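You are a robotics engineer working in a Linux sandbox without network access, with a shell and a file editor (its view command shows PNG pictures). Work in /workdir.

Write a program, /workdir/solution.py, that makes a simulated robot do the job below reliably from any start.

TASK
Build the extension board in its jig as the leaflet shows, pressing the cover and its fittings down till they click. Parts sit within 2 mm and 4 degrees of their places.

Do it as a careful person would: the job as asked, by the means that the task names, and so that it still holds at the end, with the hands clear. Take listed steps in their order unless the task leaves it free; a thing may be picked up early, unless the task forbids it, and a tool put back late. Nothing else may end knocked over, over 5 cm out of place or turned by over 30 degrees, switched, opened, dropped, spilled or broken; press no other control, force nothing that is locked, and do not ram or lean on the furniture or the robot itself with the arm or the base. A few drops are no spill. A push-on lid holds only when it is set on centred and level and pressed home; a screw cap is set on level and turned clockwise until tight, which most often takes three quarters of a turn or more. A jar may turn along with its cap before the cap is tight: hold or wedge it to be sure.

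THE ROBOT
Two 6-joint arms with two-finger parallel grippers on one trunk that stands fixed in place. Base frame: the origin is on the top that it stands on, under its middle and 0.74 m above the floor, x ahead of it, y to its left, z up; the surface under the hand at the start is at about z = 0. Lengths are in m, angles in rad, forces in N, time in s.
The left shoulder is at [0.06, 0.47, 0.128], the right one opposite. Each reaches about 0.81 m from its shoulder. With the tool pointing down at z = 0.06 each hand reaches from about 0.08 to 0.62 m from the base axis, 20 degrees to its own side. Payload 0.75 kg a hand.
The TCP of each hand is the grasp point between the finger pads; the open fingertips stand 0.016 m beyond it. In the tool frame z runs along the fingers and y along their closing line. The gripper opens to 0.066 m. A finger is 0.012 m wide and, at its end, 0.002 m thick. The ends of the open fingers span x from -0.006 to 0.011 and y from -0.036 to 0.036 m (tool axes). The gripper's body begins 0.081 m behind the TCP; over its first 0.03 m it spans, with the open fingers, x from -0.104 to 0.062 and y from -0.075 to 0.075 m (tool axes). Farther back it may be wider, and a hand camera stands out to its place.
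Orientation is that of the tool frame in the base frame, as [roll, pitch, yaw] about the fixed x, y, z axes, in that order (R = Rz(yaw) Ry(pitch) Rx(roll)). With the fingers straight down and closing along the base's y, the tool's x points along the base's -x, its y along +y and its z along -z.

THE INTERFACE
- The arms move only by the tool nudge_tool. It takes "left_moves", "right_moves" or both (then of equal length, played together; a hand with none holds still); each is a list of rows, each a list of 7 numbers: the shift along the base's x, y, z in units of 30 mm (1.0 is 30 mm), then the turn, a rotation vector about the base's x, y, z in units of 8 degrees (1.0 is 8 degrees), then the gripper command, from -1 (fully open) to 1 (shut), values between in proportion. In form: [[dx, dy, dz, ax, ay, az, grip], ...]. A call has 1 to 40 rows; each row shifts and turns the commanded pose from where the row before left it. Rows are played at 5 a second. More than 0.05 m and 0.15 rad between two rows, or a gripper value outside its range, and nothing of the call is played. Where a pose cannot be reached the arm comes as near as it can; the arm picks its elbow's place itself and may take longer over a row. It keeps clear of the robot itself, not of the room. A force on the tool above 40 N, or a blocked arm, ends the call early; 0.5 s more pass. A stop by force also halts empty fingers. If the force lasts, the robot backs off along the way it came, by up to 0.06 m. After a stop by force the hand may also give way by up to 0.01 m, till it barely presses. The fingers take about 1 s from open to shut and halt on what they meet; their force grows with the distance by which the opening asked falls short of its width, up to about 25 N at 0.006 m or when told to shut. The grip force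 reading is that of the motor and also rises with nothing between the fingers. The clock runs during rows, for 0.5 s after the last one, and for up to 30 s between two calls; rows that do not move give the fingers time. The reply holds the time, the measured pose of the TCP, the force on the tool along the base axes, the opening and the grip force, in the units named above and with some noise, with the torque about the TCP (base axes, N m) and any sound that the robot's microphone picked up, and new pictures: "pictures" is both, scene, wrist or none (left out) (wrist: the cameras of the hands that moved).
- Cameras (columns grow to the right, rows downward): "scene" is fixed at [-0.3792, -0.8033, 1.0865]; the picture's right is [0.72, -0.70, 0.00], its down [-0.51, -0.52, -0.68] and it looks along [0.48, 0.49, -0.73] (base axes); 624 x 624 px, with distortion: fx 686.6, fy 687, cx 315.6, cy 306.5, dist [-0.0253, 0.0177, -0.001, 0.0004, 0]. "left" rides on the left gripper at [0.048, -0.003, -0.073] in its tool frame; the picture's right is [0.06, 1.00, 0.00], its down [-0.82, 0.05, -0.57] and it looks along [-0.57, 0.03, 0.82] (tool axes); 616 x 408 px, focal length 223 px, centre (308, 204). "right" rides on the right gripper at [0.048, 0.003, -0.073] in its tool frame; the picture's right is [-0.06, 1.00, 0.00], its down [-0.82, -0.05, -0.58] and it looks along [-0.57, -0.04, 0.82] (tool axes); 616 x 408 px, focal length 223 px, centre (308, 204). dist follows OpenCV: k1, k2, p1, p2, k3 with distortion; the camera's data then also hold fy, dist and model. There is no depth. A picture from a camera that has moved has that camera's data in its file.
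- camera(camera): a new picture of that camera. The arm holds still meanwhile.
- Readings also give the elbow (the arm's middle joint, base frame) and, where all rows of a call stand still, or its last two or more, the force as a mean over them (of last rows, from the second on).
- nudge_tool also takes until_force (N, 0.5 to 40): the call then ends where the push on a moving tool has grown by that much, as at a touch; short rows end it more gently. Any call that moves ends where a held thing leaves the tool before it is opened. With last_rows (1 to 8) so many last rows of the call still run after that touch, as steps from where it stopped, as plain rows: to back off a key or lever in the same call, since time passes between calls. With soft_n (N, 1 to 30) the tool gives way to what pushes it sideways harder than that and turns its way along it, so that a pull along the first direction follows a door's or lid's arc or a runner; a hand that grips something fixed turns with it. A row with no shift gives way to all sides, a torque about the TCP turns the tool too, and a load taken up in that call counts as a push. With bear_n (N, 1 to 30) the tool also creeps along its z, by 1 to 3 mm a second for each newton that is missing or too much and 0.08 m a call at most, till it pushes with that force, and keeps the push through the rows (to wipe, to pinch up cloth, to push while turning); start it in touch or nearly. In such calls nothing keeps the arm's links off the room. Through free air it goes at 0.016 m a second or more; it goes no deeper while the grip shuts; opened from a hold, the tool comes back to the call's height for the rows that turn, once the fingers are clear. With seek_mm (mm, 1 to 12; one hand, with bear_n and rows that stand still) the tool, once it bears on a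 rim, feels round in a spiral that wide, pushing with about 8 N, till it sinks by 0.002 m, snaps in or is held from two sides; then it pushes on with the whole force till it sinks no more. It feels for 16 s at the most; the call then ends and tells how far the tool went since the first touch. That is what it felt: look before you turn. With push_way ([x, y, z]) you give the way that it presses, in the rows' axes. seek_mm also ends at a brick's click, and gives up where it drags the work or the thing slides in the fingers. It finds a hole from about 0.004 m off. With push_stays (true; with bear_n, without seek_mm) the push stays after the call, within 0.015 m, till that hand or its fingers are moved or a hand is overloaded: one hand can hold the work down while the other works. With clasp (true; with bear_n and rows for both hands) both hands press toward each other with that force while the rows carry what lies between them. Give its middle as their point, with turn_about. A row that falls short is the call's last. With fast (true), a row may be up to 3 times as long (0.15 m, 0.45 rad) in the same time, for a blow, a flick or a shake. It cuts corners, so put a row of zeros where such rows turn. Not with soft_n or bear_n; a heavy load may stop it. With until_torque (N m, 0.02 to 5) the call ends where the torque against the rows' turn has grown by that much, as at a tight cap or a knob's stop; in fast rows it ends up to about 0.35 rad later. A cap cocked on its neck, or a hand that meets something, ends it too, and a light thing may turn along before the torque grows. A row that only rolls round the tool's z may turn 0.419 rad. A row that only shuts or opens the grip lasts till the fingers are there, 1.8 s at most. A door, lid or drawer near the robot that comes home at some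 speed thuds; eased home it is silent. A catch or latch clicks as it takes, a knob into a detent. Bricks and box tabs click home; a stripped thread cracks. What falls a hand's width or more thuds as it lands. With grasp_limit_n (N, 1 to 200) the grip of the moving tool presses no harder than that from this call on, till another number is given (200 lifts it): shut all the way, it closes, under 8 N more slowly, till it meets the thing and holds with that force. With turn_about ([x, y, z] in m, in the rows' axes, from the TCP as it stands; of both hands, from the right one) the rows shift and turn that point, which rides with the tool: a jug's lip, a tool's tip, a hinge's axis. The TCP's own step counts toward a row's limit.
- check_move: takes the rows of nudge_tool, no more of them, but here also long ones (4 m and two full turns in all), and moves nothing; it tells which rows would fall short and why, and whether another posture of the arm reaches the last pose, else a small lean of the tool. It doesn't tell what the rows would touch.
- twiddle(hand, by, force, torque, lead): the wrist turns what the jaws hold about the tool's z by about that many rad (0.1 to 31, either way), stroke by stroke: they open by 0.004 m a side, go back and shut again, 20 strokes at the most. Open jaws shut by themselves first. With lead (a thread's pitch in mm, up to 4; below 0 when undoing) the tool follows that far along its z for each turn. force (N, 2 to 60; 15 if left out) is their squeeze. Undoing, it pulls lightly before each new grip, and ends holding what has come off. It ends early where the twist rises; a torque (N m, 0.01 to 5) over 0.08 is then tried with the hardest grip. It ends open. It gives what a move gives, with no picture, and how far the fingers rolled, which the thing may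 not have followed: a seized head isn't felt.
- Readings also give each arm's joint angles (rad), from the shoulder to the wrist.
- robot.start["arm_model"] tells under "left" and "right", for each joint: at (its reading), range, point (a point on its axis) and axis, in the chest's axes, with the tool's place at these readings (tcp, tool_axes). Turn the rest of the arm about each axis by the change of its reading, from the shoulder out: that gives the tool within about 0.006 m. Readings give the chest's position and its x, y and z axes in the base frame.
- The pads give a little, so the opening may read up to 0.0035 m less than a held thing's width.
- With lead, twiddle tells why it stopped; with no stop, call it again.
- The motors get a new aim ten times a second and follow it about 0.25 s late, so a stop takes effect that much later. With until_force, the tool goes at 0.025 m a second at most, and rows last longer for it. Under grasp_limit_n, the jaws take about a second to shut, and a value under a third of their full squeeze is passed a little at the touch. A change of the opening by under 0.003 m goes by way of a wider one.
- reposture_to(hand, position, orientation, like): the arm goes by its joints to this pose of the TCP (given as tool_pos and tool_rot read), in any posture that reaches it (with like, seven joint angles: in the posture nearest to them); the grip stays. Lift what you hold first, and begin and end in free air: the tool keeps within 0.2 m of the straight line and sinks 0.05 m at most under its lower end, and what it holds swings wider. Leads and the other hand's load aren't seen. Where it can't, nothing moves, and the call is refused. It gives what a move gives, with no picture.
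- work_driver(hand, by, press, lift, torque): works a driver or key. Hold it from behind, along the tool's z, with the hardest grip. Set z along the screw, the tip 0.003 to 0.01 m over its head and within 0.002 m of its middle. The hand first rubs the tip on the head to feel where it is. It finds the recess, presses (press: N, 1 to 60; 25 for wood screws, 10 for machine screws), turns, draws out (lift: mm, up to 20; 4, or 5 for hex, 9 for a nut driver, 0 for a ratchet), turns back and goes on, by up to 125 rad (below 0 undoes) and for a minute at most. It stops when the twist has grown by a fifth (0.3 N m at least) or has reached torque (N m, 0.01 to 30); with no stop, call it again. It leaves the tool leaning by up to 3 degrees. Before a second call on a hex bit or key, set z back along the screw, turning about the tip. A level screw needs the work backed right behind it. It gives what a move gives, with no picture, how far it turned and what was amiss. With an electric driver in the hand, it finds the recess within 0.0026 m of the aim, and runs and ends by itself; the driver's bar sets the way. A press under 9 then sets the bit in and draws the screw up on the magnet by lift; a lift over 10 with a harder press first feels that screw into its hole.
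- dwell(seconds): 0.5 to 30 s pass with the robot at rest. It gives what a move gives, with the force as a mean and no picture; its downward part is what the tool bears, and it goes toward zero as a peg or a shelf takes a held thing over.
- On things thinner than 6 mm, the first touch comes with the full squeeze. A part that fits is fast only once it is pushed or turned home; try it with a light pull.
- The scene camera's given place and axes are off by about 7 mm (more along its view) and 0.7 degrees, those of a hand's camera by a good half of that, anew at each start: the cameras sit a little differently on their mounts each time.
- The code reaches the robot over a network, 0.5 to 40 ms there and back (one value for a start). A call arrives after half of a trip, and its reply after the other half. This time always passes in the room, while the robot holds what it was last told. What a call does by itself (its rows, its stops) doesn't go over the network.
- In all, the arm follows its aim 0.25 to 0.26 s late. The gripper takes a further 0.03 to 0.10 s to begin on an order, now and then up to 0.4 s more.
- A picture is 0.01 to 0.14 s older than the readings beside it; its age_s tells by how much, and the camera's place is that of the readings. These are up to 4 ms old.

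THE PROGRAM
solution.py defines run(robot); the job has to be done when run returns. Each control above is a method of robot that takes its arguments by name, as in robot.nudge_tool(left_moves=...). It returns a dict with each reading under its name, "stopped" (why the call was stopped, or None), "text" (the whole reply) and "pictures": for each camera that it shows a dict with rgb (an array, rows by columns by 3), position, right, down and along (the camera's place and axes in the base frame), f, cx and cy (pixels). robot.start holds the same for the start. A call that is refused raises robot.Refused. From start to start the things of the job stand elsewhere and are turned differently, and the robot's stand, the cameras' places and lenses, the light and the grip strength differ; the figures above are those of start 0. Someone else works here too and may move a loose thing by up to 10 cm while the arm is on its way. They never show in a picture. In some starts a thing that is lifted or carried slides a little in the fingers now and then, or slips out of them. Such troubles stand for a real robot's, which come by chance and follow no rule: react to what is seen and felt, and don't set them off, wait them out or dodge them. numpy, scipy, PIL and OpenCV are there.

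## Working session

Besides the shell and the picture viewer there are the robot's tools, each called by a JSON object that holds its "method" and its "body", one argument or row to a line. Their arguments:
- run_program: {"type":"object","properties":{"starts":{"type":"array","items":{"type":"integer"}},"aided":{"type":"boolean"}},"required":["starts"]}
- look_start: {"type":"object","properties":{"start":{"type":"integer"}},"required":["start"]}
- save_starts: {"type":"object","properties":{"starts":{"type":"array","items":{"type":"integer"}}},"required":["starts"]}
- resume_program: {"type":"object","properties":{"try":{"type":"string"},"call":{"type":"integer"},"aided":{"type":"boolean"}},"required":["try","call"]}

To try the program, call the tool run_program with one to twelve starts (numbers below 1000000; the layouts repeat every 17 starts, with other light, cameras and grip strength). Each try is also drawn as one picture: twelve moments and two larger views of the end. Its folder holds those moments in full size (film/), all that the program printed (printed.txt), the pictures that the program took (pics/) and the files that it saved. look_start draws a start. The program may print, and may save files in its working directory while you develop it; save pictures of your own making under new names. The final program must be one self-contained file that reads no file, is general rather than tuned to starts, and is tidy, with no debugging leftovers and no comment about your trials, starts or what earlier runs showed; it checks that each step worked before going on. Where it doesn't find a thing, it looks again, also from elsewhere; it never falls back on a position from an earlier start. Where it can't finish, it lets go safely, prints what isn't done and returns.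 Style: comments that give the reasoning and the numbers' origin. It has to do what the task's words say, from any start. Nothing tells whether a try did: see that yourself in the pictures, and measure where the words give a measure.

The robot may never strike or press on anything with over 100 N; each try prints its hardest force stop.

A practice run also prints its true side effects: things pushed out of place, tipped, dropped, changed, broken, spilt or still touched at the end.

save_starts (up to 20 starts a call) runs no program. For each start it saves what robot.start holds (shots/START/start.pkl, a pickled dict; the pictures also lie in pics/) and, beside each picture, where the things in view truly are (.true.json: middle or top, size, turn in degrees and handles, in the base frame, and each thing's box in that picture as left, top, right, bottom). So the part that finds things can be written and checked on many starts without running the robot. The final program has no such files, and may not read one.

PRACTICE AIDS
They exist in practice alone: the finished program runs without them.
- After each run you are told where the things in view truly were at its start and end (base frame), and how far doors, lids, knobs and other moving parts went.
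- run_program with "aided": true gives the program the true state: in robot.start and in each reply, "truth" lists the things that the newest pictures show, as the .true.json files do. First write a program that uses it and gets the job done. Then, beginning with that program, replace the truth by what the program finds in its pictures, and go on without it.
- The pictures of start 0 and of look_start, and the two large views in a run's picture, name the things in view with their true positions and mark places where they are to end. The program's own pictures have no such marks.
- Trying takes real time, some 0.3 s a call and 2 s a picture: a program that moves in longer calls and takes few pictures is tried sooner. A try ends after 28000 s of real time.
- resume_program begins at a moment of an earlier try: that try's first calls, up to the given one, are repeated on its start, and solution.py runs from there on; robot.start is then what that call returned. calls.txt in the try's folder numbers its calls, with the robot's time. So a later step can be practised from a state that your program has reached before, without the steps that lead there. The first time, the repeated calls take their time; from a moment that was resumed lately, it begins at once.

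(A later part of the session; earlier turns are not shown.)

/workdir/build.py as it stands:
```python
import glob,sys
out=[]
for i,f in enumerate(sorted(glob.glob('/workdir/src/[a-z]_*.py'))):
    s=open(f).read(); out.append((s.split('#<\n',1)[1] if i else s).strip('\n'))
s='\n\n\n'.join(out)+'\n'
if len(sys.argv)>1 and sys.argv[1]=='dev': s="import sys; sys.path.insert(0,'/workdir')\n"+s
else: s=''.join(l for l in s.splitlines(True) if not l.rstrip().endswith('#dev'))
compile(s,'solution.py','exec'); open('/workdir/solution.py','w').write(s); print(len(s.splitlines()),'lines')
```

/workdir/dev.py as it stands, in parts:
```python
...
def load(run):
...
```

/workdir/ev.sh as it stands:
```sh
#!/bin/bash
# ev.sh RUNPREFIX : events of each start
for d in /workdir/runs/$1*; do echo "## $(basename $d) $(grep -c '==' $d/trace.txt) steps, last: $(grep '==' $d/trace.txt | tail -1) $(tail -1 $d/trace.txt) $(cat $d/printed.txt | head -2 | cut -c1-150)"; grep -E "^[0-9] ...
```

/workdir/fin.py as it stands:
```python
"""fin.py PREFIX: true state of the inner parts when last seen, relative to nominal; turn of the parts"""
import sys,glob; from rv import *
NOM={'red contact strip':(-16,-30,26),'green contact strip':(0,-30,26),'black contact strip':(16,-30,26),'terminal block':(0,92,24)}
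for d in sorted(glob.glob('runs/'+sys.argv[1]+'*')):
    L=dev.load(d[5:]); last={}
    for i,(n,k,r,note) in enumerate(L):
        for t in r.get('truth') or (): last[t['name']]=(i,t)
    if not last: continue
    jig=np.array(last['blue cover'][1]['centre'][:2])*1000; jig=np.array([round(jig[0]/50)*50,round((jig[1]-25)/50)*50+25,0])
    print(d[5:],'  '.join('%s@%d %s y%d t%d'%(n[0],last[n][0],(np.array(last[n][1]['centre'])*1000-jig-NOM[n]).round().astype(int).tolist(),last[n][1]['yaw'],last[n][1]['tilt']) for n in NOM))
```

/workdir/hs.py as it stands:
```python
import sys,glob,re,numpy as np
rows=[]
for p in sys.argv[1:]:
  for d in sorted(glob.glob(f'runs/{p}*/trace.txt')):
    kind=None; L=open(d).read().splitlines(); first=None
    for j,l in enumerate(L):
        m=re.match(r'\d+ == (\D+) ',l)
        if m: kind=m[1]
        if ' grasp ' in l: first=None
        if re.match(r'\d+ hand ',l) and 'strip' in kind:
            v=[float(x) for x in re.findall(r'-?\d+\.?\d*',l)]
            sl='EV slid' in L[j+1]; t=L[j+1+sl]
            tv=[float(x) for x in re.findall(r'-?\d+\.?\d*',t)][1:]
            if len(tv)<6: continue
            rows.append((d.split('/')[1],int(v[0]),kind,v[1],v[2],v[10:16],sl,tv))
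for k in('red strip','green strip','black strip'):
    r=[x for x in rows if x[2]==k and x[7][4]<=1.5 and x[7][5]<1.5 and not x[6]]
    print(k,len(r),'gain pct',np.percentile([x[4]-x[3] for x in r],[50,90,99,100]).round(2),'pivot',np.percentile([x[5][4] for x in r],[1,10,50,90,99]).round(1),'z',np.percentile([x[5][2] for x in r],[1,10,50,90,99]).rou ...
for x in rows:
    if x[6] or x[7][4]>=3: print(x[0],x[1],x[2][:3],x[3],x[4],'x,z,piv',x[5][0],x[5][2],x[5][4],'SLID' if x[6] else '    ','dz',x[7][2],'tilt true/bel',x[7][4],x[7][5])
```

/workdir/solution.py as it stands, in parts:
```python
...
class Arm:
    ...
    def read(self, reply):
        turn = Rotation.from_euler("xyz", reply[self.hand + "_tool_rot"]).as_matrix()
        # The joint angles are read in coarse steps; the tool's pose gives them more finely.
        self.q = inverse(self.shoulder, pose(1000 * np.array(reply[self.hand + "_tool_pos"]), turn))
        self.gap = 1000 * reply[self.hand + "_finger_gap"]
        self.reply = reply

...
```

```bash
cd /workdir && bash ev.sh 051 30 "adrift\|EV seek\|EV slid\|EV eased\|overlap" | cut -c1-150; python fin.py 051; python hs.py 051 | tail -n +4 | cut -c1-120; cat > endt.py <<'EOF'
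"""endt.py PREFIX...: last known tilt and height of each clicked part"""
import sys,glob,os,pickle,numpy as np
for p in sys.argv[1:]:
  for d in sorted(glob.glob(f'runs/{p}*')):
    L=pickle.load(open(d+'/log.pkl','rb')); last={}
    for n,k,r,note in L:
        for t in r.get('truth') or []:
            if t['name'] in('white lower shell','blue cover','switch module','pilot lens','fuse holder'): last[t['name']]=t
            if t['name']=='socket insert' and .04<t['centre'][2]<.055: last['s%d'%round(t['centre'][1]/.046)]=t
    print(os.path.basename(d),*['%s %.1f/%d'%(t['name'].split()[0][:4],500*(t['centre'][2]+np.mean(t['foot_top_z'])),t['tilt']) for k,t in sorted(last.items())])
EOF
python endt.py 051
```

```text
## 051_start116 15 steps, last: 382 == end 915.80 383 end 68.27 
## 051_start124 15 steps, last: 341 == end 840.50 342 end 62.15 
## 051_start126 17 steps, last: 377 == end 885.20 378 end 72.96 
174 EV setback socket open the socket had to be put down and taken another way
350 lost fuse holder -0.59 1.00 [375.7 257.9 0.0]
350 EV setback fuse holder hover the fuse holder is not where it was
## 051_start127 16 steps, last: 406 == end 954.70 407 end 76.06 
157 EV setback cover descend the fingers do not get down beside the cover
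## 051_start128 16 steps, last: 382 == end 977.10 383 end 95.50 
43 EV setback shell carry the left arm was stopped in row 26 (left hand): the held thing left the tool; the commanded pose is now the measured one
109 EV blocked green strip
## 051_start160 16 steps, last: 358 == end 856.50 359 end 80.05 
166 EV setback socket open the socket had to be put down and taken another way
051_start116 r@383 [0, 0, 0] y-90 t0  g@383 [0, 0, 0] y90 t0  b@383 [0, 0, 0] y-90 t0  t@383 [1, 0, 0] y-90 t0
051_start124 r@342 [1, 0, 0] y-90 t0  g@342 [0, 0, 0] y-90 t0  b@342 [0, 0, 0] y-90 t0  t@342 [0, 0, 0] y90 t0
051_start126 r@378 [-1, 1, 0] y-90 t0  g@378 [-1, 1, 0] y-90 t0  b@378 [-1, 1, 0] y-90 t0  t@378 [-1, 0, 0] y-90 t0
051_start127 r@407 [0, 0, 0] y-90 t0  g@407 [0, 1, 0] y-90 t0  b@407 [0, 1, 0] y-90 t0  t@407 [1, 0, 0] y-90 t0
051_start128 r@383 [-1, 1, 0] y-90 t0  g@383 [0, 1, 0] y-90 t0  b@383 [0, 1, 0] y-90 t0  t@383 [-1, 1, 0] y-90 t0
051_start160 r@359 [0, 0, 0] y-90 t0  g@359 [0, 0, 0] y-90 t0  b@359 [1, 1, 0] y-90 t0  t@359 [1, 0, 0] y-90 t0
051_start116 103 bla 0.35 0.51 x,z,piv 0.1 0.4 -4.9 SLID dz 0.6 tilt true/bel 4.0 5.1
051_start116 104 bla 0.29 0.43 x,z,piv -0.4 -0.1 -9.1 SLID dz 0.2 tilt true/bel 9.0 9.1
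051_start124 48 red 0.32 0.39 x,z,piv -0.4 -0.1 -8.6      dz 5.8 tilt true/bel 9.0 0.9
051_start124 49 red 0.29 0.33 x,z,piv -0.5 0.4 -8.5      dz 7.3 tilt true/bel 9.0 0.1
051_start124 50 red 0.41 0.42 x,z,piv 0.4 0.0 1.1      dz 7.5 tilt true/bel 8.0 0.3
051_start128 98 gre 0.23 0.37 x,z,piv -0.4 0.2 -8.1 SLID dz 0.0 tilt true/bel 8.0 7.7
051_start128 99 gre 0.24 0.27 x,z,piv -0.2 0.1 -3.8      dz -5.0 tilt true/bel 15.0 0.4
051_start128 100 gre 0.24 0.26 x,z,piv -0.3 -0.1 -0.4      dz -4.7 tilt true/bel 12.0 0.6
051_start116 blue 36.0/0 fuse 51.8/0 pilo 51.3/0 sock 48.8/0 sock 43.8/0 sock 48.8/0 sock 47.0/0 sock 48.8/0 sock 48.8/0 swit 50.2/0 whit 21.0/0
051_start124 blue 36.0/0 fuse 51.8/0 pilo 51.3/0 sock 48.8/0 sock 44.2/0 sock 48.8/0 sock 48.8/0 sock 48.8/0 sock 44.8/0 sock 44.2/0 swit 50.2/0 whit 21.0/0
051_start126 blue 36.0/0 fuse 51.8/0 pilo 51.3/0 sock 48.8/0 sock 48.8/0 sock 44.2/0 sock 44.2/0 sock 43.2/0 sock 48.8/0 sock 48.8/0 swit 50.2/0 whit 21.0/0
051_start127 blue 36.0/0 fuse 51.8/0 pilo 51.3/0 sock 48.8/0 sock 48.8/0 sock 44.2/0 sock 44.2/0 sock 45.2/0 sock 43.8/0 sock 48.8/0 sock 48.8/0 swit 50.2/0 whit 21.0/0
051_start128 blue 36.0/0 fuse 51.8/0 pilo 51.3/0 sock 48.8/0 sock 44.0/0 sock 48.8/0 sock 44.0/0 sock 45.2/0 sock 48.8/0 sock 48.8/0 swit 50.2/0 whit 21.0/0
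051_start160 blue 36.0/0 fuse 51.8/0 pilo 51.3/0 sock 48.8/0 sock 48.8/0 sock 43.8/0 sock 44.0/0 sock 43.8/0 sock 44.8/0 sock 48.8/0 sock 48.8/0 swit 50.2/0 whit 21.0/0
```

```bash
cd /workdir && python - <<'EOF'
import pickle,numpy as np
L=pickle.load(open('runs/051_start127/log.pkl','rb'))
for i in range(150,159):
    n,k,r,note=L[i]; hand='left' if 'left_moves' in k else 'right'
    t=[t for t in r.get('truth') or [] if t['name']=='blue cover']
    print(i,note[1],hand,r[hand+'_tool_pos'],r[hand+'_contact_force'],round(30*sum(x[2] for x in k[hand+'_moves']),1),t and (t[0]['centre'],t[0]['yaw']))
EOF
awk '$1>=148 && $1<=172' runs/051_start127/trace.txt | grep "plan\|home\|grasp" | cut -c1-150; grep -l "do not get down" runs/03*/trace.txt runs/04*/trace.txt runs/05*/trace.txt | xargs grep -h "do not get down" | cut -d' ' -f4- | sort | uniq -c
```

```text
150 descend left [0.4288, -0.0019, 0.0414] [2.5, -3.9, 2.4] -9.2 ([0.431, 0.009, 0.014], -77.0)
151 descend left [0.4298, 0.0002, 0.037] [6.6, -10.2, 1.2] 2.5 ([0.431, 0.009, 0.014], -77.0)
152 descend left [0.4297, -0.0, 0.0376] [5.1, -6.9, 0.3] 4.4 ([0.431, 0.009, 0.014], -77.0)
153 descend left [0.4309, -0.0008, 0.0419] [7.4, -11.2, 0.4] 3.0 ([0.431, 0.009, 0.014], -77.0)
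154 descend left [0.4301, 0.0007, 0.0333] [5.1, -6.1, -0.7] -8.0 ([0.431, 0.009, 0.014], -77.0)
155 descend left [0.4313, -0.0008, 0.0314] [5.1, -7.6, 0.6] -8.6 ([0.431, 0.009, 0.014], -77.0)
156 descend left [0.4316, -0.0014, 0.0299] [4.6, -5.8, 1.2] -2.0 ([0.431, 0.009, 0.014], -77.0)
157 descend left [0.4319, -0.0016, 0.0294] [3.6, -5.0, 0.9] -1.5 ([0.431, 0.009, 0.014], -77.0)
158 recover left [0.4339, -0.002, 0.0822] [0.7, -0.9, -3.5] 70.3 ([0.431, 0.009, 0.014], -77.0)
148 plan cover left -0.36 66 [431.2 10.7 0.0] [-2.4 0.0 -27.4 0.0 -6.0 0.0] [299.7 26.7 22.0]
149 plan cover left -0.36 66 [431.8 9.8 0.0] [-2.4 0.0 -27.4 0.0 -6.0 0.0] [300.0 26.4 22.0]
150 home [1.6 0.6 3.5] 0.25
151 home [0.7 -1.6 7.9] 0.37
152 home [0.8 -1.4 7.3] 0.35
153 home [-0.4 -0.5 3.0] 0.16
163 plan cover left 0.65 66 [431.8 10.0 0.0] [5.6 0.0 -26.5 9.4 0.0 -179.8] [300.3 25.5 22.2]
164 plan cover left -0.34 66 [431.5 9.3 0.0] [5.6 0.0 -26.5 9.4 0.0 -179.8] [300.7 26.1 22.0]
165 plan cover left -0.34 66 [431.5 10.8 0.0] [5.6 0.0 -26.5 9.4 0.0 -179.8] [301.0 25.9 22.0]
166 home [0.8 -0.5 4.9] 0.22
167 home [-0.4 1.2 -3.2] 0.20
168 home [-1.9 -1.2 2.2] 0.17
169 home [-1.3 -0.6 0.5] 0.15
170 home [0.1 0.2 1.4] 0.18
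     10 black strip descend the fingers do not get down beside the black strip
      3 cover descend the fingers do not get down beside the cover
```

```bash
cd /workdir && export OMP_NUM_THREADS=1 && python build.py && wc -l solution.py && grep -n -i "#dev\|LOG\b\|phase\|truth\|devrun" solution.py; python -c "import ast;ast.parse(open('solution.py').read())"; grep -n "^import\|^from\|open(" solution.py
```

```text
2314 lines
2314 solution.py
1284:    A channel that is at the `ceiling` may be brighter in truth, and so says nothing about the light.
1:import collections
2:import functools
3:import itertools
5:import cv2
6:import numpy as np
7:from scipy import ndimage, optimize
8:from scipy.spatial.transform import Rotation
```

```bash
cd /workdir && sed -n 1,120p solution.py
```

```text
import collections
import functools
import itertools

import cv2
import numpy as np
from scipy import ndimage, optimize
from scipy.spatial.transform import Rotation

DEG = np.pi / 180


# ---------------------------------------------------------------------------------------------
# Poses: 4 x 4 matrices in mm. A twist is [shift in mm, rotation vector in rad].
# ---------------------------------------------------------------------------------------------

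def rot(vector):
    return cv2.Rodrigues(np.array(vector, float))[0]


def pose(place=(0, 0, 0), turn=None):
    T = np.eye(4)
    T[:3, 3] = place
    if turn is not None:
        T[:3, :3] = turn
    return T


def flat(x, y, z=0.0, yaw=0.0):
    return pose((x, y, z), rot((0, 0, yaw)))


def inv(T):
    return pose(-T[:3, :3].T @ T[:3, 3], T[:3, :3].T)


def carry(T, points):
    return np.asarray(points, float) @ T[:3, :3].T + T[:3, 3]


def rotvec(R):
    return Rotation.from_matrix(R).as_rotvec()


def from_twist(twist):
    return pose(twist[:3], rot(twist[3:6]))


def to_twist(T):
    return np.r_[T[:3, 3], rotvec(T[:3, :3])]


def apart(a, b):
    """The distance and the angle between two poses."""
    return np.linalg.norm(to_twist(inv(a) @ b).reshape(2, 3), axis=1)


def adjoint(T):
    """Turns a twist given in the frame T into the same motion in T's parent frame."""
    A = np.kron(np.eye(2), T[:3, :3])
    A[:3, 3:] = np.cross(T[:3, 3], T[:3, :3], axisb=0, axisc=0)
    return A


def reframe(T, doubt):
    """The covariance of a twist that is given in the frame T, in T's parent frame."""
    return adjoint(T) @ doubt @ adjoint(T).T


def yaw_of(T):
    return np.arctan2(T[1, 0] - T[0, 1], T[0, 0] + T[1, 1])


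def tilt_of(T):
    return np.arccos(np.clip(T[2, 2], -1, 1))


def wrap(angle):
    return (angle + np.pi) % (2 * np.pi) - np.pi


def spread(shift, turn):
    """Covariance of a twist from standard deviations in mm and degrees."""
    return np.diag(np.r_[np.broadcast_to(shift, 3), np.broadcast_to(turn, 3) * DEG] ** 2)


# ---------------------------------------------------------------------------------------------
# Meshes
# ---------------------------------------------------------------------------------------------

def oblong(length, width, z, x=0.0, y=0.0, radius=0.0):
    """A level, anticlockwise outline; rounded corners get two facets each."""
    points = []
    for quarter, (sx, sy) in enumerate(((1, 1), (-1, 1), (-1, -1), (1, -1))):
        for angle in (np.array([0, 0.5, 1]) + quarter) * np.pi / 2 if radius else [0]:
            points.append([x + sx * (length / 2 - radius) + radius * np.cos(angle),
                           y + sy * (width / 2 - radius) + radius * np.sin(angle), z])
    return np.array(points)


def circle(radius, z, x=0.0, y=0.0, sides=16):
    angles = np.arange(sides) * 2 * np.pi / sides
    radius = radius * (1 + (np.pi / sides) ** 2 / 3)  # gives the polygon the circle's area
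    return np.c_[x + radius * np.cos(angles), y + radius * np.sin(angles), np.full(sides, z)]


class Mesh:
    """Convex coloured faces, some with convex holes, their edges, and a box round each solid."""

    def __init__(self, gloss=0.0):
        self.faces, self.colours, self.blocks = [], [], []
        self.gloss = gloss  # how brightly its upright faces mirror the table

    def face(self, outline, colour, holes=()):
        self.faces.append([np.asarray(outline, float), *holes])
        self.colours.append(colour)

    def skin(self, rings, colour):
        """Walls between outlines. Going upward they face out, going downward they line a hole."""
        for low, high in zip(rings, rings[1:]):
```

```bash
cd /workdir && grep -n "in truth" src/* && sed -i 's/may be brighter in truth, and so/may really be brighter, and so/' src/*.py && python build.py && cp solution.py old/final_052.py && md5sum solution.py
```

```text
src/i_search.py:11:    A channel that is at the `ceiling` may be brighter in truth, and so says nothing about the light.grep: src/__pycache__: Is a directory
```

{"method": "run_program", "body": {
  "starts": [300,301,302,303,304,305,306,307,308,309]
}}

```text
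start 300: the program ran to its end; ended at 998 s after 406 calls; force stops 0; side effects: none; picture: runs/052_start300/film.png
truly, at the start (base frame, m): white lower shell middle [0.191, 0.308, 0.011], turned 78.0 degrees; red contact strip middle [0.118, -0.22, 0.012], turned -116.0 degrees; green contact strip middle [0.473, -0.145, 0.012], turned -86.0 degrees; black contact strip middle [0.43, -0.346, 0.012], turned 110.0 degrees; terminal block middle [0.383, 0.266, 0.01], turned 173.0 degrees; blue cover middle [0.405, 0.053, 0.014], turned -92.0 degrees; socket insert middle [0.208, -0.005, 0.01], turned -99.0 degrees; socket insert middle [0.207, -0.2, 0.01], turned 84.0 degrees; socket insert middle [0.327, -0.511, 0.01], turned 96.0 degrees; socket insert middle [0.524, -0.363, 0.01], turned -90.0 degrees; switch module middle [0.137, 0.038, 0.011], turned 108.0 degrees; fuse holder middle [0.397, 0.468, 0.011], turned 28.0 degrees; pilot lens middle [0.48, 0.124, 0.01], turned 8.0 degrees; strip stand middle [0.33, -0.325, 0.006], turned -90.0 degrees; leaflet middle [0.614, -0.067, 0.133], turned -88.0 degrees; small parts stand middle [0.405, 0.345, 0.007], turned -90.0 degrees
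truly, at the end (base frame, m): white lower shell middle [0.3, -0.023, 0.021], turned -90.0 degrees; blue cover middle [0.3, -0.024, 0.036], turned -90.0 degrees; socket insert middle [0.301, 0.015, 0.049], turned -90.0 degrees; socket insert middle [0.3, -0.031, 0.049], turned -90.0 degrees; socket insert middle [0.3, -0.123, 0.049], turned -90.0 degrees; socket insert middle [0.3, -0.077, 0.049], turned -90.0 degrees; switch module middle [0.301, 0.055, 0.05], turned -91.0 degrees; fuse holder middle [0.287, 0.085, 0.052], turned -177.0 degrees; pilot lens middle [0.314, 0.084, 0.051], turned -121.0 degrees; strip stand middle [0.33, -0.325, 0.006], turned -90.0 degrees; small parts stand middle [0.405, 0.345, 0.007], turned -90.0 degrees; white tray middle [0.235, 0.87, 0.013], turned -90.0 degrees

start 301: the program ran to its end; ended at 817 s after 356 calls; force stops 0; side effects: none; picture: runs/052_start301/film.png
truly, at the start (base frame, m): white lower shell middle [0.185, 0.228, 0.011], turned 122.0 degrees; red contact strip middle [0.609, -0.439, 0.012], turned -72.0 degrees; green contact strip middle [0.363, -0.375, 0.017], turned -90.0 degrees; black contact strip middle [0.132, -0.231, 0.012], turned 21.0 degrees; terminal block middle [0.374, 0.387, 0.01], turned -129.0 degrees; blue cover middle [0.396, -0.059, 0.014], turned -85.0 degrees; socket insert middle [0.426, -0.277, 0.01], turned -109.0 degrees; socket insert middle [0.487, -0.374, 0.01], turned -105.0 degrees; socket insert middle [0.5, -0.502, 0.01], turned -115.0 degrees; socket insert middle [0.31, -0.535, 0.01], turned 19.0 degrees; switch module middle [0.472, 0.144, 0.011], turned -135.0 degrees; fuse holder middle [0.417, 0.101, 0.011], turned -105.0 degrees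; strip stand middle [0.33, -0.375, 0.006], turned -90.0 degrees; leaflet middle [0.614, -0.08, 0.133], turned -88.0 degrees; small parts stand middle [0.405, 0.295, 0.007], turned -90.0 degrees
truly, at the end (base frame, m): white lower shell middle [0.3, -0.073, 0.021], turned -90.0 degrees; blue cover middle [0.3, -0.075, 0.036], turned -90.0 degrees; socket insert middle [0.3, -0.174, 0.049], turned -91.0 degrees; socket insert middle [0.3, -0.128, 0.049], turned -90.0 degrees; socket insert middle [0.3, -0.082, 0.049], turned -89.0 degrees; socket insert middle [0.3, -0.036, 0.049], turned -90.0 degrees; switch module middle [0.301, 0.005, 0.05], turned -90.0 degrees; fuse holder middle [0.287, 0.035, 0.052], turned -151.0 degrees; pilot lens middle [0.314, 0.034, 0.051], turned 144.0 degrees; strip stand middle [0.329, -0.375, 0.006], turned -90.0 degrees; small parts stand middle [0.405, 0.295, 0.007], turned -90.0 degrees

start 302: the program ran to its end; ended at 966 s after 392 calls; force stops 0; side effects: none; picture: runs/052_start302/film.png
truly, at the start (base frame, m): white lower shell middle [0.306, 0.361, 0.011], turned -85.0 degrees; red contact strip middle [0.347, -0.258, 0.017], turned -91.0 degrees; green contact strip middle [0.38, -0.259, 0.017], turned -91.0 degrees; black contact strip middle [0.511, -0.314, 0.012], turned -83.0 degrees; terminal block middle [0.114, 0.283, 0.01], turned 24.0 degrees; blue cover middle [0.413, 0.042, 0.014], turned 99.0 degrees; socket insert middle [0.106, -0.294, 0.01], turned 104.0 degrees; socket insert middle [0.144, -0.121, 0.01], turned 175.0 degrees; socket insert middle [0.36, -0.458, 0.01], turned -172.0 degrees; socket insert middle [0.186, -0.206, 0.01], turned 150.0 degrees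; switch module middle [0.161, 0.323, 0.011], turned 155.0 degrees; fuse holder middle [0.38, 0.47, 0.011], turned -70.0 degrees; pilot lens middle [0.593, 0.331, 0.01], turned 34.0 degrees; strip stand middle [0.347, -0.258, 0.006], turned -91.0 degrees; leaflet middle [0.58, 0.025, 0.133], turned -91.0 degrees; small parts stand middle [0.405, 0.395, 0.007], turned -90.0 degrees
truly, at the end (base frame, m): white lower shell middle [0.3, 0.027, 0.021], turned -90.0 degrees; blue cover middle [0.3, 0.025, 0.036], turned -90.0 degrees; socket insert middle [0.3, 0.064, 0.049], turned -90.0 degrees; socket insert middle [0.3, -0.074, 0.049], turned -90.0 degrees; socket insert middle [0.3, -0.028, 0.049], turned -90.0 degrees; socket insert middle [0.3, 0.018, 0.049], turned -90.0 degrees; switch module middle [0.301, 0.104, 0.051], turned -90.0 degrees; fuse holder middle [0.287, 0.134, 0.052], turned -63.0 degrees; pilot lens middle [0.314, 0.134, 0.051], turned -43.0 degrees; small parts stand middle [0.405, 0.395, 0.007], turned -90.0 degrees; strip stand middle [0.344, -0.259, 0.006], turned -91.0 degrees

start 303: the program ran to its end; ended at 877 s after 358 calls; force stops 0; side effects: none; picture: runs/052_start303/film.png
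truly, at the start (base frame, m): white lower shell middle [0.231, 0.391, 0.011], turned -77.0 degrees; red contact strip middle [0.423, -0.228, 0.012], turned -91.0 degrees; green contact strip middle [0.519, -0.47, 0.012], turned -102.0 degrees; black contact strip middle [0.166, -0.315, 0.012], turned 73.0 degrees; terminal block middle [0.434, 0.305, 0.01], turned 178.0 degrees; blue cover middle [0.404, 0.024, 0.014], turned -87.0 degrees; socket insert middle [0.226, 0.023, 0.01], turned -173.0 degrees; socket insert middle [0.135, -0.075, 0.01], turned 120.0 degrees; socket insert middle [0.355, -0.484, 0.01], turned -17.0 degrees; socket insert middle [0.607, -0.269, 0.01], turned -31.0 degrees; switch module middle [0.181, 0.131, 0.011], turned -66.0 degrees; fuse holder middle [0.353, 0.482, 0.011], turned -171.0 degrees; pilot lens middle [0.161, 0.216, 0.01], turned -111.0 degrees; strip stand middle [0.33, -0.275, 0.006], turned -90.0 degrees; leaflet middle [0.586, 0.117, 0.133], turned -88.0 degrees; small parts stand middle [0.405, 0.395, 0.007], turned -90.0 degrees
truly, at the end (base frame, m): white lower shell middle [0.3, 0.026, 0.021], turned -90.0 degrees; blue cover middle [0.3, 0.025, 0.036], turned -90.0 degrees; socket insert middle [0.3, -0.028, 0.049], turned -90.0 degrees; socket insert middle [0.3, -0.074, 0.049], turned -90.0 degrees; socket insert middle [0.3, 0.018, 0.049], turned -90.0 degrees; socket insert middle [0.3, 0.064, 0.049], turned -90.0 degrees; switch module middle [0.301, 0.104, 0.05], turned -90.0 degrees; fuse holder middle [0.287, 0.134, 0.052], turned -178.0 degrees; pilot lens middle [0.314, 0.134, 0.051], turned 10.0 degrees; small parts stand middle [0.405, 0.395, 0.007], turned -90.0 degrees; strip stand middle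 [0.33, -0.275, 0.006], turned -90.0 degrees

start 304: the program ran to its end; ended at 869 s after 363 calls; force stops 0; side effects: none; picture: runs/052_start304/film.png
truly, at the start (base frame, m): white lower shell middle [0.154, 0.092, 0.011], turned 79.0 degrees; red contact strip middle [0.28, -0.325, 0.017], turned -90.0 degrees; green contact strip middle [0.137, -0.314, 0.012], turned -136.0 degrees; black contact strip middle [0.412, -0.52, 0.012], turned -156.0 degrees; terminal block middle [0.409, 0.161, 0.01], turned 70.0 degrees; blue cover middle [0.378, -0.008, 0.014], turned -80.0 degrees; socket insert middle [0.379, -0.259, 0.01], turned -89.0 degrees; socket insert middle [0.455, -0.338, 0.01], turned -148.0 degrees; socket insert middle [0.282, -0.474, 0.01], turned 109.0 degrees; socket insert middle [0.547, -0.379, 0.01], turned -2.0 degrees; switch module middle [0.323, 0.488, 0.011], turned -160.0 degrees; fuse holder middle [0.349, 0.153, 0.011], turned -163.0 degrees; pilot lens middle [0.075, 0.316, 0.01], turned -32.0 degrees; strip stand middle [0.28, -0.325, 0.006], turned -90.0 degrees; small parts stand middle [0.355, 0.345, 0.007], turned -90.0 degrees; leaflet middle [0.557, -0.03, 0.133], turned -87.0 degrees
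truly, at the end (base frame, m): white lower shell middle [0.251, -0.023, 0.021], turned -90.0 degrees; blue cover middle [0.251, -0.025, 0.036], turned -90.0 degrees; socket insert middle [0.251, -0.124, 0.049], turned -90.0 degrees; socket insert middle [0.251, -0.078, 0.049], turned -90.0 degrees; socket insert middle [0.251, -0.032, 0.049], turned -90.0 degrees; socket insert middle [0.251, 0.014, 0.049], turned -90.0 degrees; switch module middle [0.251, 0.054, 0.05], turned -90.0 degrees; fuse holder middle [0.237, 0.084, 0.052], turned -78.0 degrees; pilot lens middle [0.264, 0.084, 0.051], turned -75.0 degrees; small parts stand middle [0.355, 0.345, 0.007], turned -90.0 degrees; strip stand middle [0.279, -0.325, 0.006], turned -90.0 degrees

start 305: the program ran to its end; ended at 842 s after 352 calls; force stops 0; side effects: none; picture: runs/052_start305/film.png
truly, at the start (base frame, m): white lower shell middle [0.338, 0.358, 0.011], turned -91.0 degrees; red contact strip middle [0.339, -0.282, 0.017], turned -72.0 degrees; green contact strip middle [0.37, -0.271, 0.017], turned -72.0 degrees; black contact strip middle [0.308, -0.292, 0.017], turned -72.0 degrees; terminal block middle [0.592, 0.355, 0.01], turned 106.0 degrees; blue cover middle [0.446, 0.001, 0.014], turned -92.0 degrees; socket insert middle [0.145, -0.107, 0.01], turned -130.0 degrees; socket insert middle [0.553, -0.195, 0.01], turned -11.0 degrees; socket insert middle [0.606, -0.401, 0.01], turned 34.0 degrees; socket insert middle [0.284, -0.452, 0.01], turned 39.0 degrees; switch module middle [0.456, 0.347, 0.011], turned 27.0 degrees; fuse holder middle [0.384, 0.192, 0.011], turned 7.0 degrees; pilot lens middle [0.148, 0.242, 0.01], turned 136.0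 degrees; leaflet middle [0.605, 0.097, 0.133], turned -89.0 degrees; strip stand middle [0.339, -0.282, 0.006], turned -72.0 degrees; small parts stand middle [0.405, 0.395, 0.007], turned -90.0 degrees
truly, at the end (base frame, m): white lower shell middle [0.3, 0.027, 0.021], turned -90.0 degrees; blue cover middle [0.3, 0.026, 0.036], turned -90.0 degrees; socket insert middle [0.3, -0.073, 0.049], turned -90.0 degrees; socket insert middle [0.3, 0.065, 0.049], turned -90.0 degrees; socket insert middle [0.3, 0.019, 0.049], turned -90.0 degrees; socket insert middle [0.3, -0.027, 0.049], turned -90.0 degrees; switch module middle [0.301, 0.105, 0.05], turned -90.0 degrees; fuse holder middle [0.287, 0.135, 0.052], turned -42.0 degrees; pilot lens middle [0.314, 0.135, 0.051], turned -91.0 degrees; small parts stand middle [0.405, 0.395, 0.007], turned -90.0 degrees; strip stand middle [0.335, -0.283, 0.006], turned -72.0 degrees

start 306: the program ran to its end; ended at 1153 s after 469 calls; force stops 0; side effects: none; picture: runs/052_start306/film.png
truly, at the start (base frame, m): white lower shell middle [0.281, 0.282, 0.011], turned -90.0 degrees; red contact strip middle [0.29, -0.361, 0.017], turned -87.0 degrees; green contact strip middle [0.322, -0.359, 0.017], turned -87.0 degrees; black contact strip middle [0.214, -0.405, 0.012], turned -87.0 degrees; terminal block middle [0.113, 0.043, 0.01], turned 57.0 degrees; blue cover middle [0.371, -0.031, 0.014], turned 99.0 degrees; socket insert middle [0.413, -0.527, 0.01], turned 1.0 degrees; socket insert middle [0.033, -0.188, 0.01], turned 9.0 degrees; socket insert middle [0.436, -0.344, 0.01], turned -104.0 degrees; socket insert middle [0.568, -0.358, 0.01], turned -127.0 degrees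; switch module middle [0.214, 0.3, 0.011], turned -31.0 degrees; fuse holder middle [0.408, 0.237, 0.011], turned 43.0 degrees; pilot lens middle [0.401, 0.491, 0.01], turned -99.0 degrees; leaflet middle [0.565, -0.043, 0.133], turned -90.0 degrees; strip stand middle [0.29, -0.361, 0.006], turned -87.0 degrees; small parts stand middle [0.355, 0.345, 0.007], turned -90.0 degrees
truly, at the end (base frame, m): white lower shell middle [0.25, -0.023, 0.021], turned -90.0 degrees; blue cover middle [0.25, -0.025, 0.036], turned -90.0 degrees; socket insert middle [0.25, -0.032, 0.049], turned -90.0 degrees; socket insert middle [0.25, -0.078, 0.049], turned -90.0 degrees; socket insert middle [0.25, -0.124, 0.049], turned -90.0 degrees; socket insert middle [0.25, 0.014, 0.049], turned -90.0 degrees; switch module middle [0.251, 0.054, 0.051], turned -91.0 degrees; fuse holder middle [0.237, 0.084, 0.052], turned -16.0 degrees; pilot lens middle [0.264, 0.084, 0.051], turned -45.0 degrees; strip stand middle [0.287, -0.361, 0.006], turned -88.0 degrees; small parts stand middle [0.355, 0.345, 0.007], turned -90.0 degrees

start 307: the program ran to its end; ended at 1227 s after 473 calls; force stops 0; side effects: none; picture: runs/052_start307/film.png
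truly, at the start (base frame, m): white lower shell middle [0.228, 0.229, 0.011], turned -116.0 degrees; red contact strip middle [0.316, -0.316, 0.017], turned -89.0 degrees; green contact strip middle [0.393, -0.354, 0.012], turned 93.0 degrees; black contact strip middle [0.497, -0.498, 0.012], turned 150.0 degrees; terminal block middle [0.292, 0.477, 0.01], turned 24.0 degrees; blue cover middle [0.392, -0.065, 0.014], turned -92.0 degrees; socket insert middle [0.131, -0.222, 0.01], turned -117.0 degrees; socket insert middle [0.451, -0.305, 0.01], turned -19.0 degrees; socket insert middle [0.565, -0.265, 0.01], turned 15.0 degrees; socket insert middle [0.517, -0.398, 0.01], turned -16.0 degrees; switch module middle [0.484, 0.473, 0.011], turned -37.0 degrees; fuse holder middle [0.361, 0.17, 0.011], turned 16.0 degrees; pilot lens middle [0.484, 0.428, 0.01], turned -2.0 degrees; leaflet middle [0.569, 0.009, 0.133], turned -92.0 degrees; strip stand middle [0.316, -0.316, 0.006], turned -89.0 degrees; small parts stand middle [0.405, 0.345, 0.007], turned -90.0 degrees
truly, at the end (base frame, m): white lower shell middle [0.3, -0.023, 0.021], turned -90.0 degrees; blue cover middle [0.3, -0.025, 0.036], turned -90.0 degrees; socket insert middle [0.3, -0.078, 0.049], turned -90.0 degrees; socket insert middle [0.3, -0.124, 0.049], turned -90.0 degrees; socket insert middle [0.3, 0.014, 0.049], turned -90.0 degrees; socket insert middle [0.3, -0.032, 0.049], turned -90.0 degrees; switch module middle [0.3, 0.054, 0.051], turned -90.0 degrees; fuse holder middle [0.286, 0.084, 0.053], turned 93.0 degrees; pilot lens middle [0.313, 0.084, 0.051], turned -105.0 degrees; strip stand middle [0.313, -0.316, 0.006], turned -89.0 degrees; small parts stand middle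 [0.405, 0.345, 0.007], turned -90.0 degrees

start 308: the program ran to its end; ended at 868 s after 357 calls; force stops 0; side effects: none; picture: runs/052_start308/film.png
truly, at the start (base frame, m): white lower shell middle [0.222, 0.299, 0.011], turned -101.0 degrees; red contact strip middle [0.371, -0.49, 0.012], turned -21.0 degrees; green contact strip middle [0.363, -0.275, 0.017], turned -90.0 degrees; black contact strip middle [0.085, -0.266, 0.012], turned 75.0 degrees; terminal block middle [0.201, 0.082, 0.01], turned 115.0 degrees; blue cover middle [0.435, -0.025, 0.014], turned -96.0 degrees; socket insert middle [0.094, -0.072, 0.01], turned 169.0 degrees; socket insert middle [0.425, -0.224, 0.01], turned 89.0 degrees; socket insert middle [0.61, -0.306, 0.01], turned 98.0 degrees; socket insert middle [0.555, -0.24, 0.01], turned -107.0 degrees; switch module middle [0.512, 0.389, 0.011], turned 26.0 degrees; fuse holder middle [0.365, 0.176, 0.011], turned 136.0 degrees; pilot lens middle [0.343, 0.264, 0.01], turned 51.0 degrees; strip stand middle [0.33, -0.275, 0.006], turned -90.0 degrees; leaflet middle [0.617, 0.042, 0.133], turned -89.0 degrees; small parts stand middle [0.405, 0.395, 0.007], turned -90.0 degrees
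truly, at the end (base frame, m): white lower shell middle [0.3, 0.026, 0.021], turned -90.0 degrees; blue cover middle [0.3, 0.025, 0.036], turned -90.0 degrees; socket insert middle [0.301, 0.064, 0.049], turned -90.0 degrees; socket insert middle [0.3, -0.074, 0.049], turned -90.0 degrees; socket insert middle [0.3, -0.028, 0.049], turned -90.0 degrees; socket insert middle [0.3, 0.018, 0.049], turned -90.0 degrees; switch module middle [0.301, 0.104, 0.05], turned -90.0 degrees; fuse holder middle [0.287, 0.134, 0.052], turned 96.0 degrees; pilot lens middle [0.314, 0.134, 0.051], turned 156.0 degrees; small parts stand middle [0.405, 0.395, 0.007], turned -90.0 degrees; strip stand middle [0.328, -0.275, 0.006], turned -90.0 degrees

start 309: the program ran to its end; ended at 880 s after 364 calls; force stops 0; side effects: none; picture: runs/052_start309/film.png
truly, at the start (base frame, m): white lower shell middle [0.333, 0.354, 0.011], turned -88.0 degrees; red contact strip middle [0.33, -0.275, 0.017], turned -90.0 degrees; green contact strip middle [0.363, -0.275, 0.017], turned -90.0 degrees; black contact strip middle [0.129, -0.244, 0.012], turned 106.0 degrees; terminal block middle [0.127, 0.169, 0.01], turned 163.0 degrees; blue cover middle [0.411, -0.019, 0.014], turned 96.0 degrees; socket insert middle [0.588, -0.245, 0.01], turned -81.0 degrees; socket insert middle [0.323, -0.439, 0.01], turned 41.0 degrees; socket insert middle [0.361, -0.522, 0.01], turned 166.0 degrees; socket insert middle [0.583, -0.335, 0.01], turned 47.0 degrees; switch module middle [0.401, 0.23, 0.011], turned 166.0 degrees; fuse holder middle [0.173, 0.264, 0.011], turned -30.0 degrees; pilot lens middle [0.408, 0.328, 0.01], turned 3.0 degrees; strip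 stand middle [0.33, -0.275, 0.006], turned -90.0 degrees; leaflet middle [0.621, 0.138, 0.133], turned -90.0 degrees; small parts stand middle [0.405, 0.395, 0.007], turned -90.0 degrees
truly, at the end (base frame, m): white lower shell middle [0.3, 0.026, 0.021], turned -90.0 degrees; blue cover middle [0.3, 0.024, 0.036], turned -90.0 degrees; socket insert middle [0.3, 0.063, 0.049], turned -90.0 degrees; socket insert middle [0.3, -0.029, 0.049], turned -90.0 degrees; socket insert middle [0.3, -0.075, 0.049], turned -91.0 degrees; socket insert middle [0.3, 0.017, 0.049], turned -90.0 degrees; switch module middle [0.301, 0.103, 0.05], turned -90.0 degrees; fuse holder middle [0.287, 0.134, 0.052], turned -35.0 degrees; pilot lens middle [0.314, 0.133, 0.051], turned 153.0 degrees; strip stand middle [0.326, -0.276, 0.006], turned -90.0 degrees
```

```bash
cd /workdir; for d in runs/052_*; do echo "== $d: $(wc -c < $d/printed.txt) bytes printed; $(ls $d/pics | wc -l) pic files"; cat $d/printed.txt; done; ls runs/052_start306; head -30 runs/052_start306/calls.txt; df -h /workdir | tail -1
```

```text
== runs/052_start300: 0 bytes printed; 222 pic files
== runs/052_start301: 0 bytes printed; 190 pic files
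== runs/052_start302: 0 bytes printed; 210 pic files
== runs/052_start303: 0 bytes printed; 210 pic files
== runs/052_start304: 0 bytes printed; 198 pic files
== runs/052_start305: 0 bytes printed; 210 pic files
== runs/052_start306: 0 bytes printed; 248 pic files
== runs/052_start307: 0 bytes printed; 278 pic files
== runs/052_start308: 0 bytes printed; 208 pic files
== runs/052_start309: 0 bytes printed; 196 pic files
calls.txt
film
film.png
pics
printed.txt
solution.py
1 3.5 s nudge_tool
2 5.0 s nudge_tool
3 8.2 s nudge_tool
4 9.8 s nudge_tool
5 15.3 s nudge_tool
6 18.1 s nudge_tool
7 22.7 s nudge_tool
8 26.6 s nudge_tool
9 32.0 s nudge_tool
10 36.0 s nudge_tool
11 39.9 s nudge_tool
12 45.6 s nudge_tool
13 50.5 s nudge_tool
14 54.6 s nudge_tool
15 57.8 s nudge_tool
16 63.3 s nudge_tool
17 68.7 s nudge_tool
18 72.7 s nudge_tool
19 76.3 s nudge_tool
20 82.2 s nudge_tool
21 86.7 s nudge_tool
22 90.7 s nudge_tool
23 94.6 s nudge_tool
24 97.6 s nudge_tool
25 99.7 s nudge_tool
26 101.6 s nudge_tool
27 103.5 s nudge_tool
28 105.2 s nudge_tool
29 106.2 s nudge_tool
30 108.3 s nudge_tool
/dev/vda        252G   15G   67G  19% /
```

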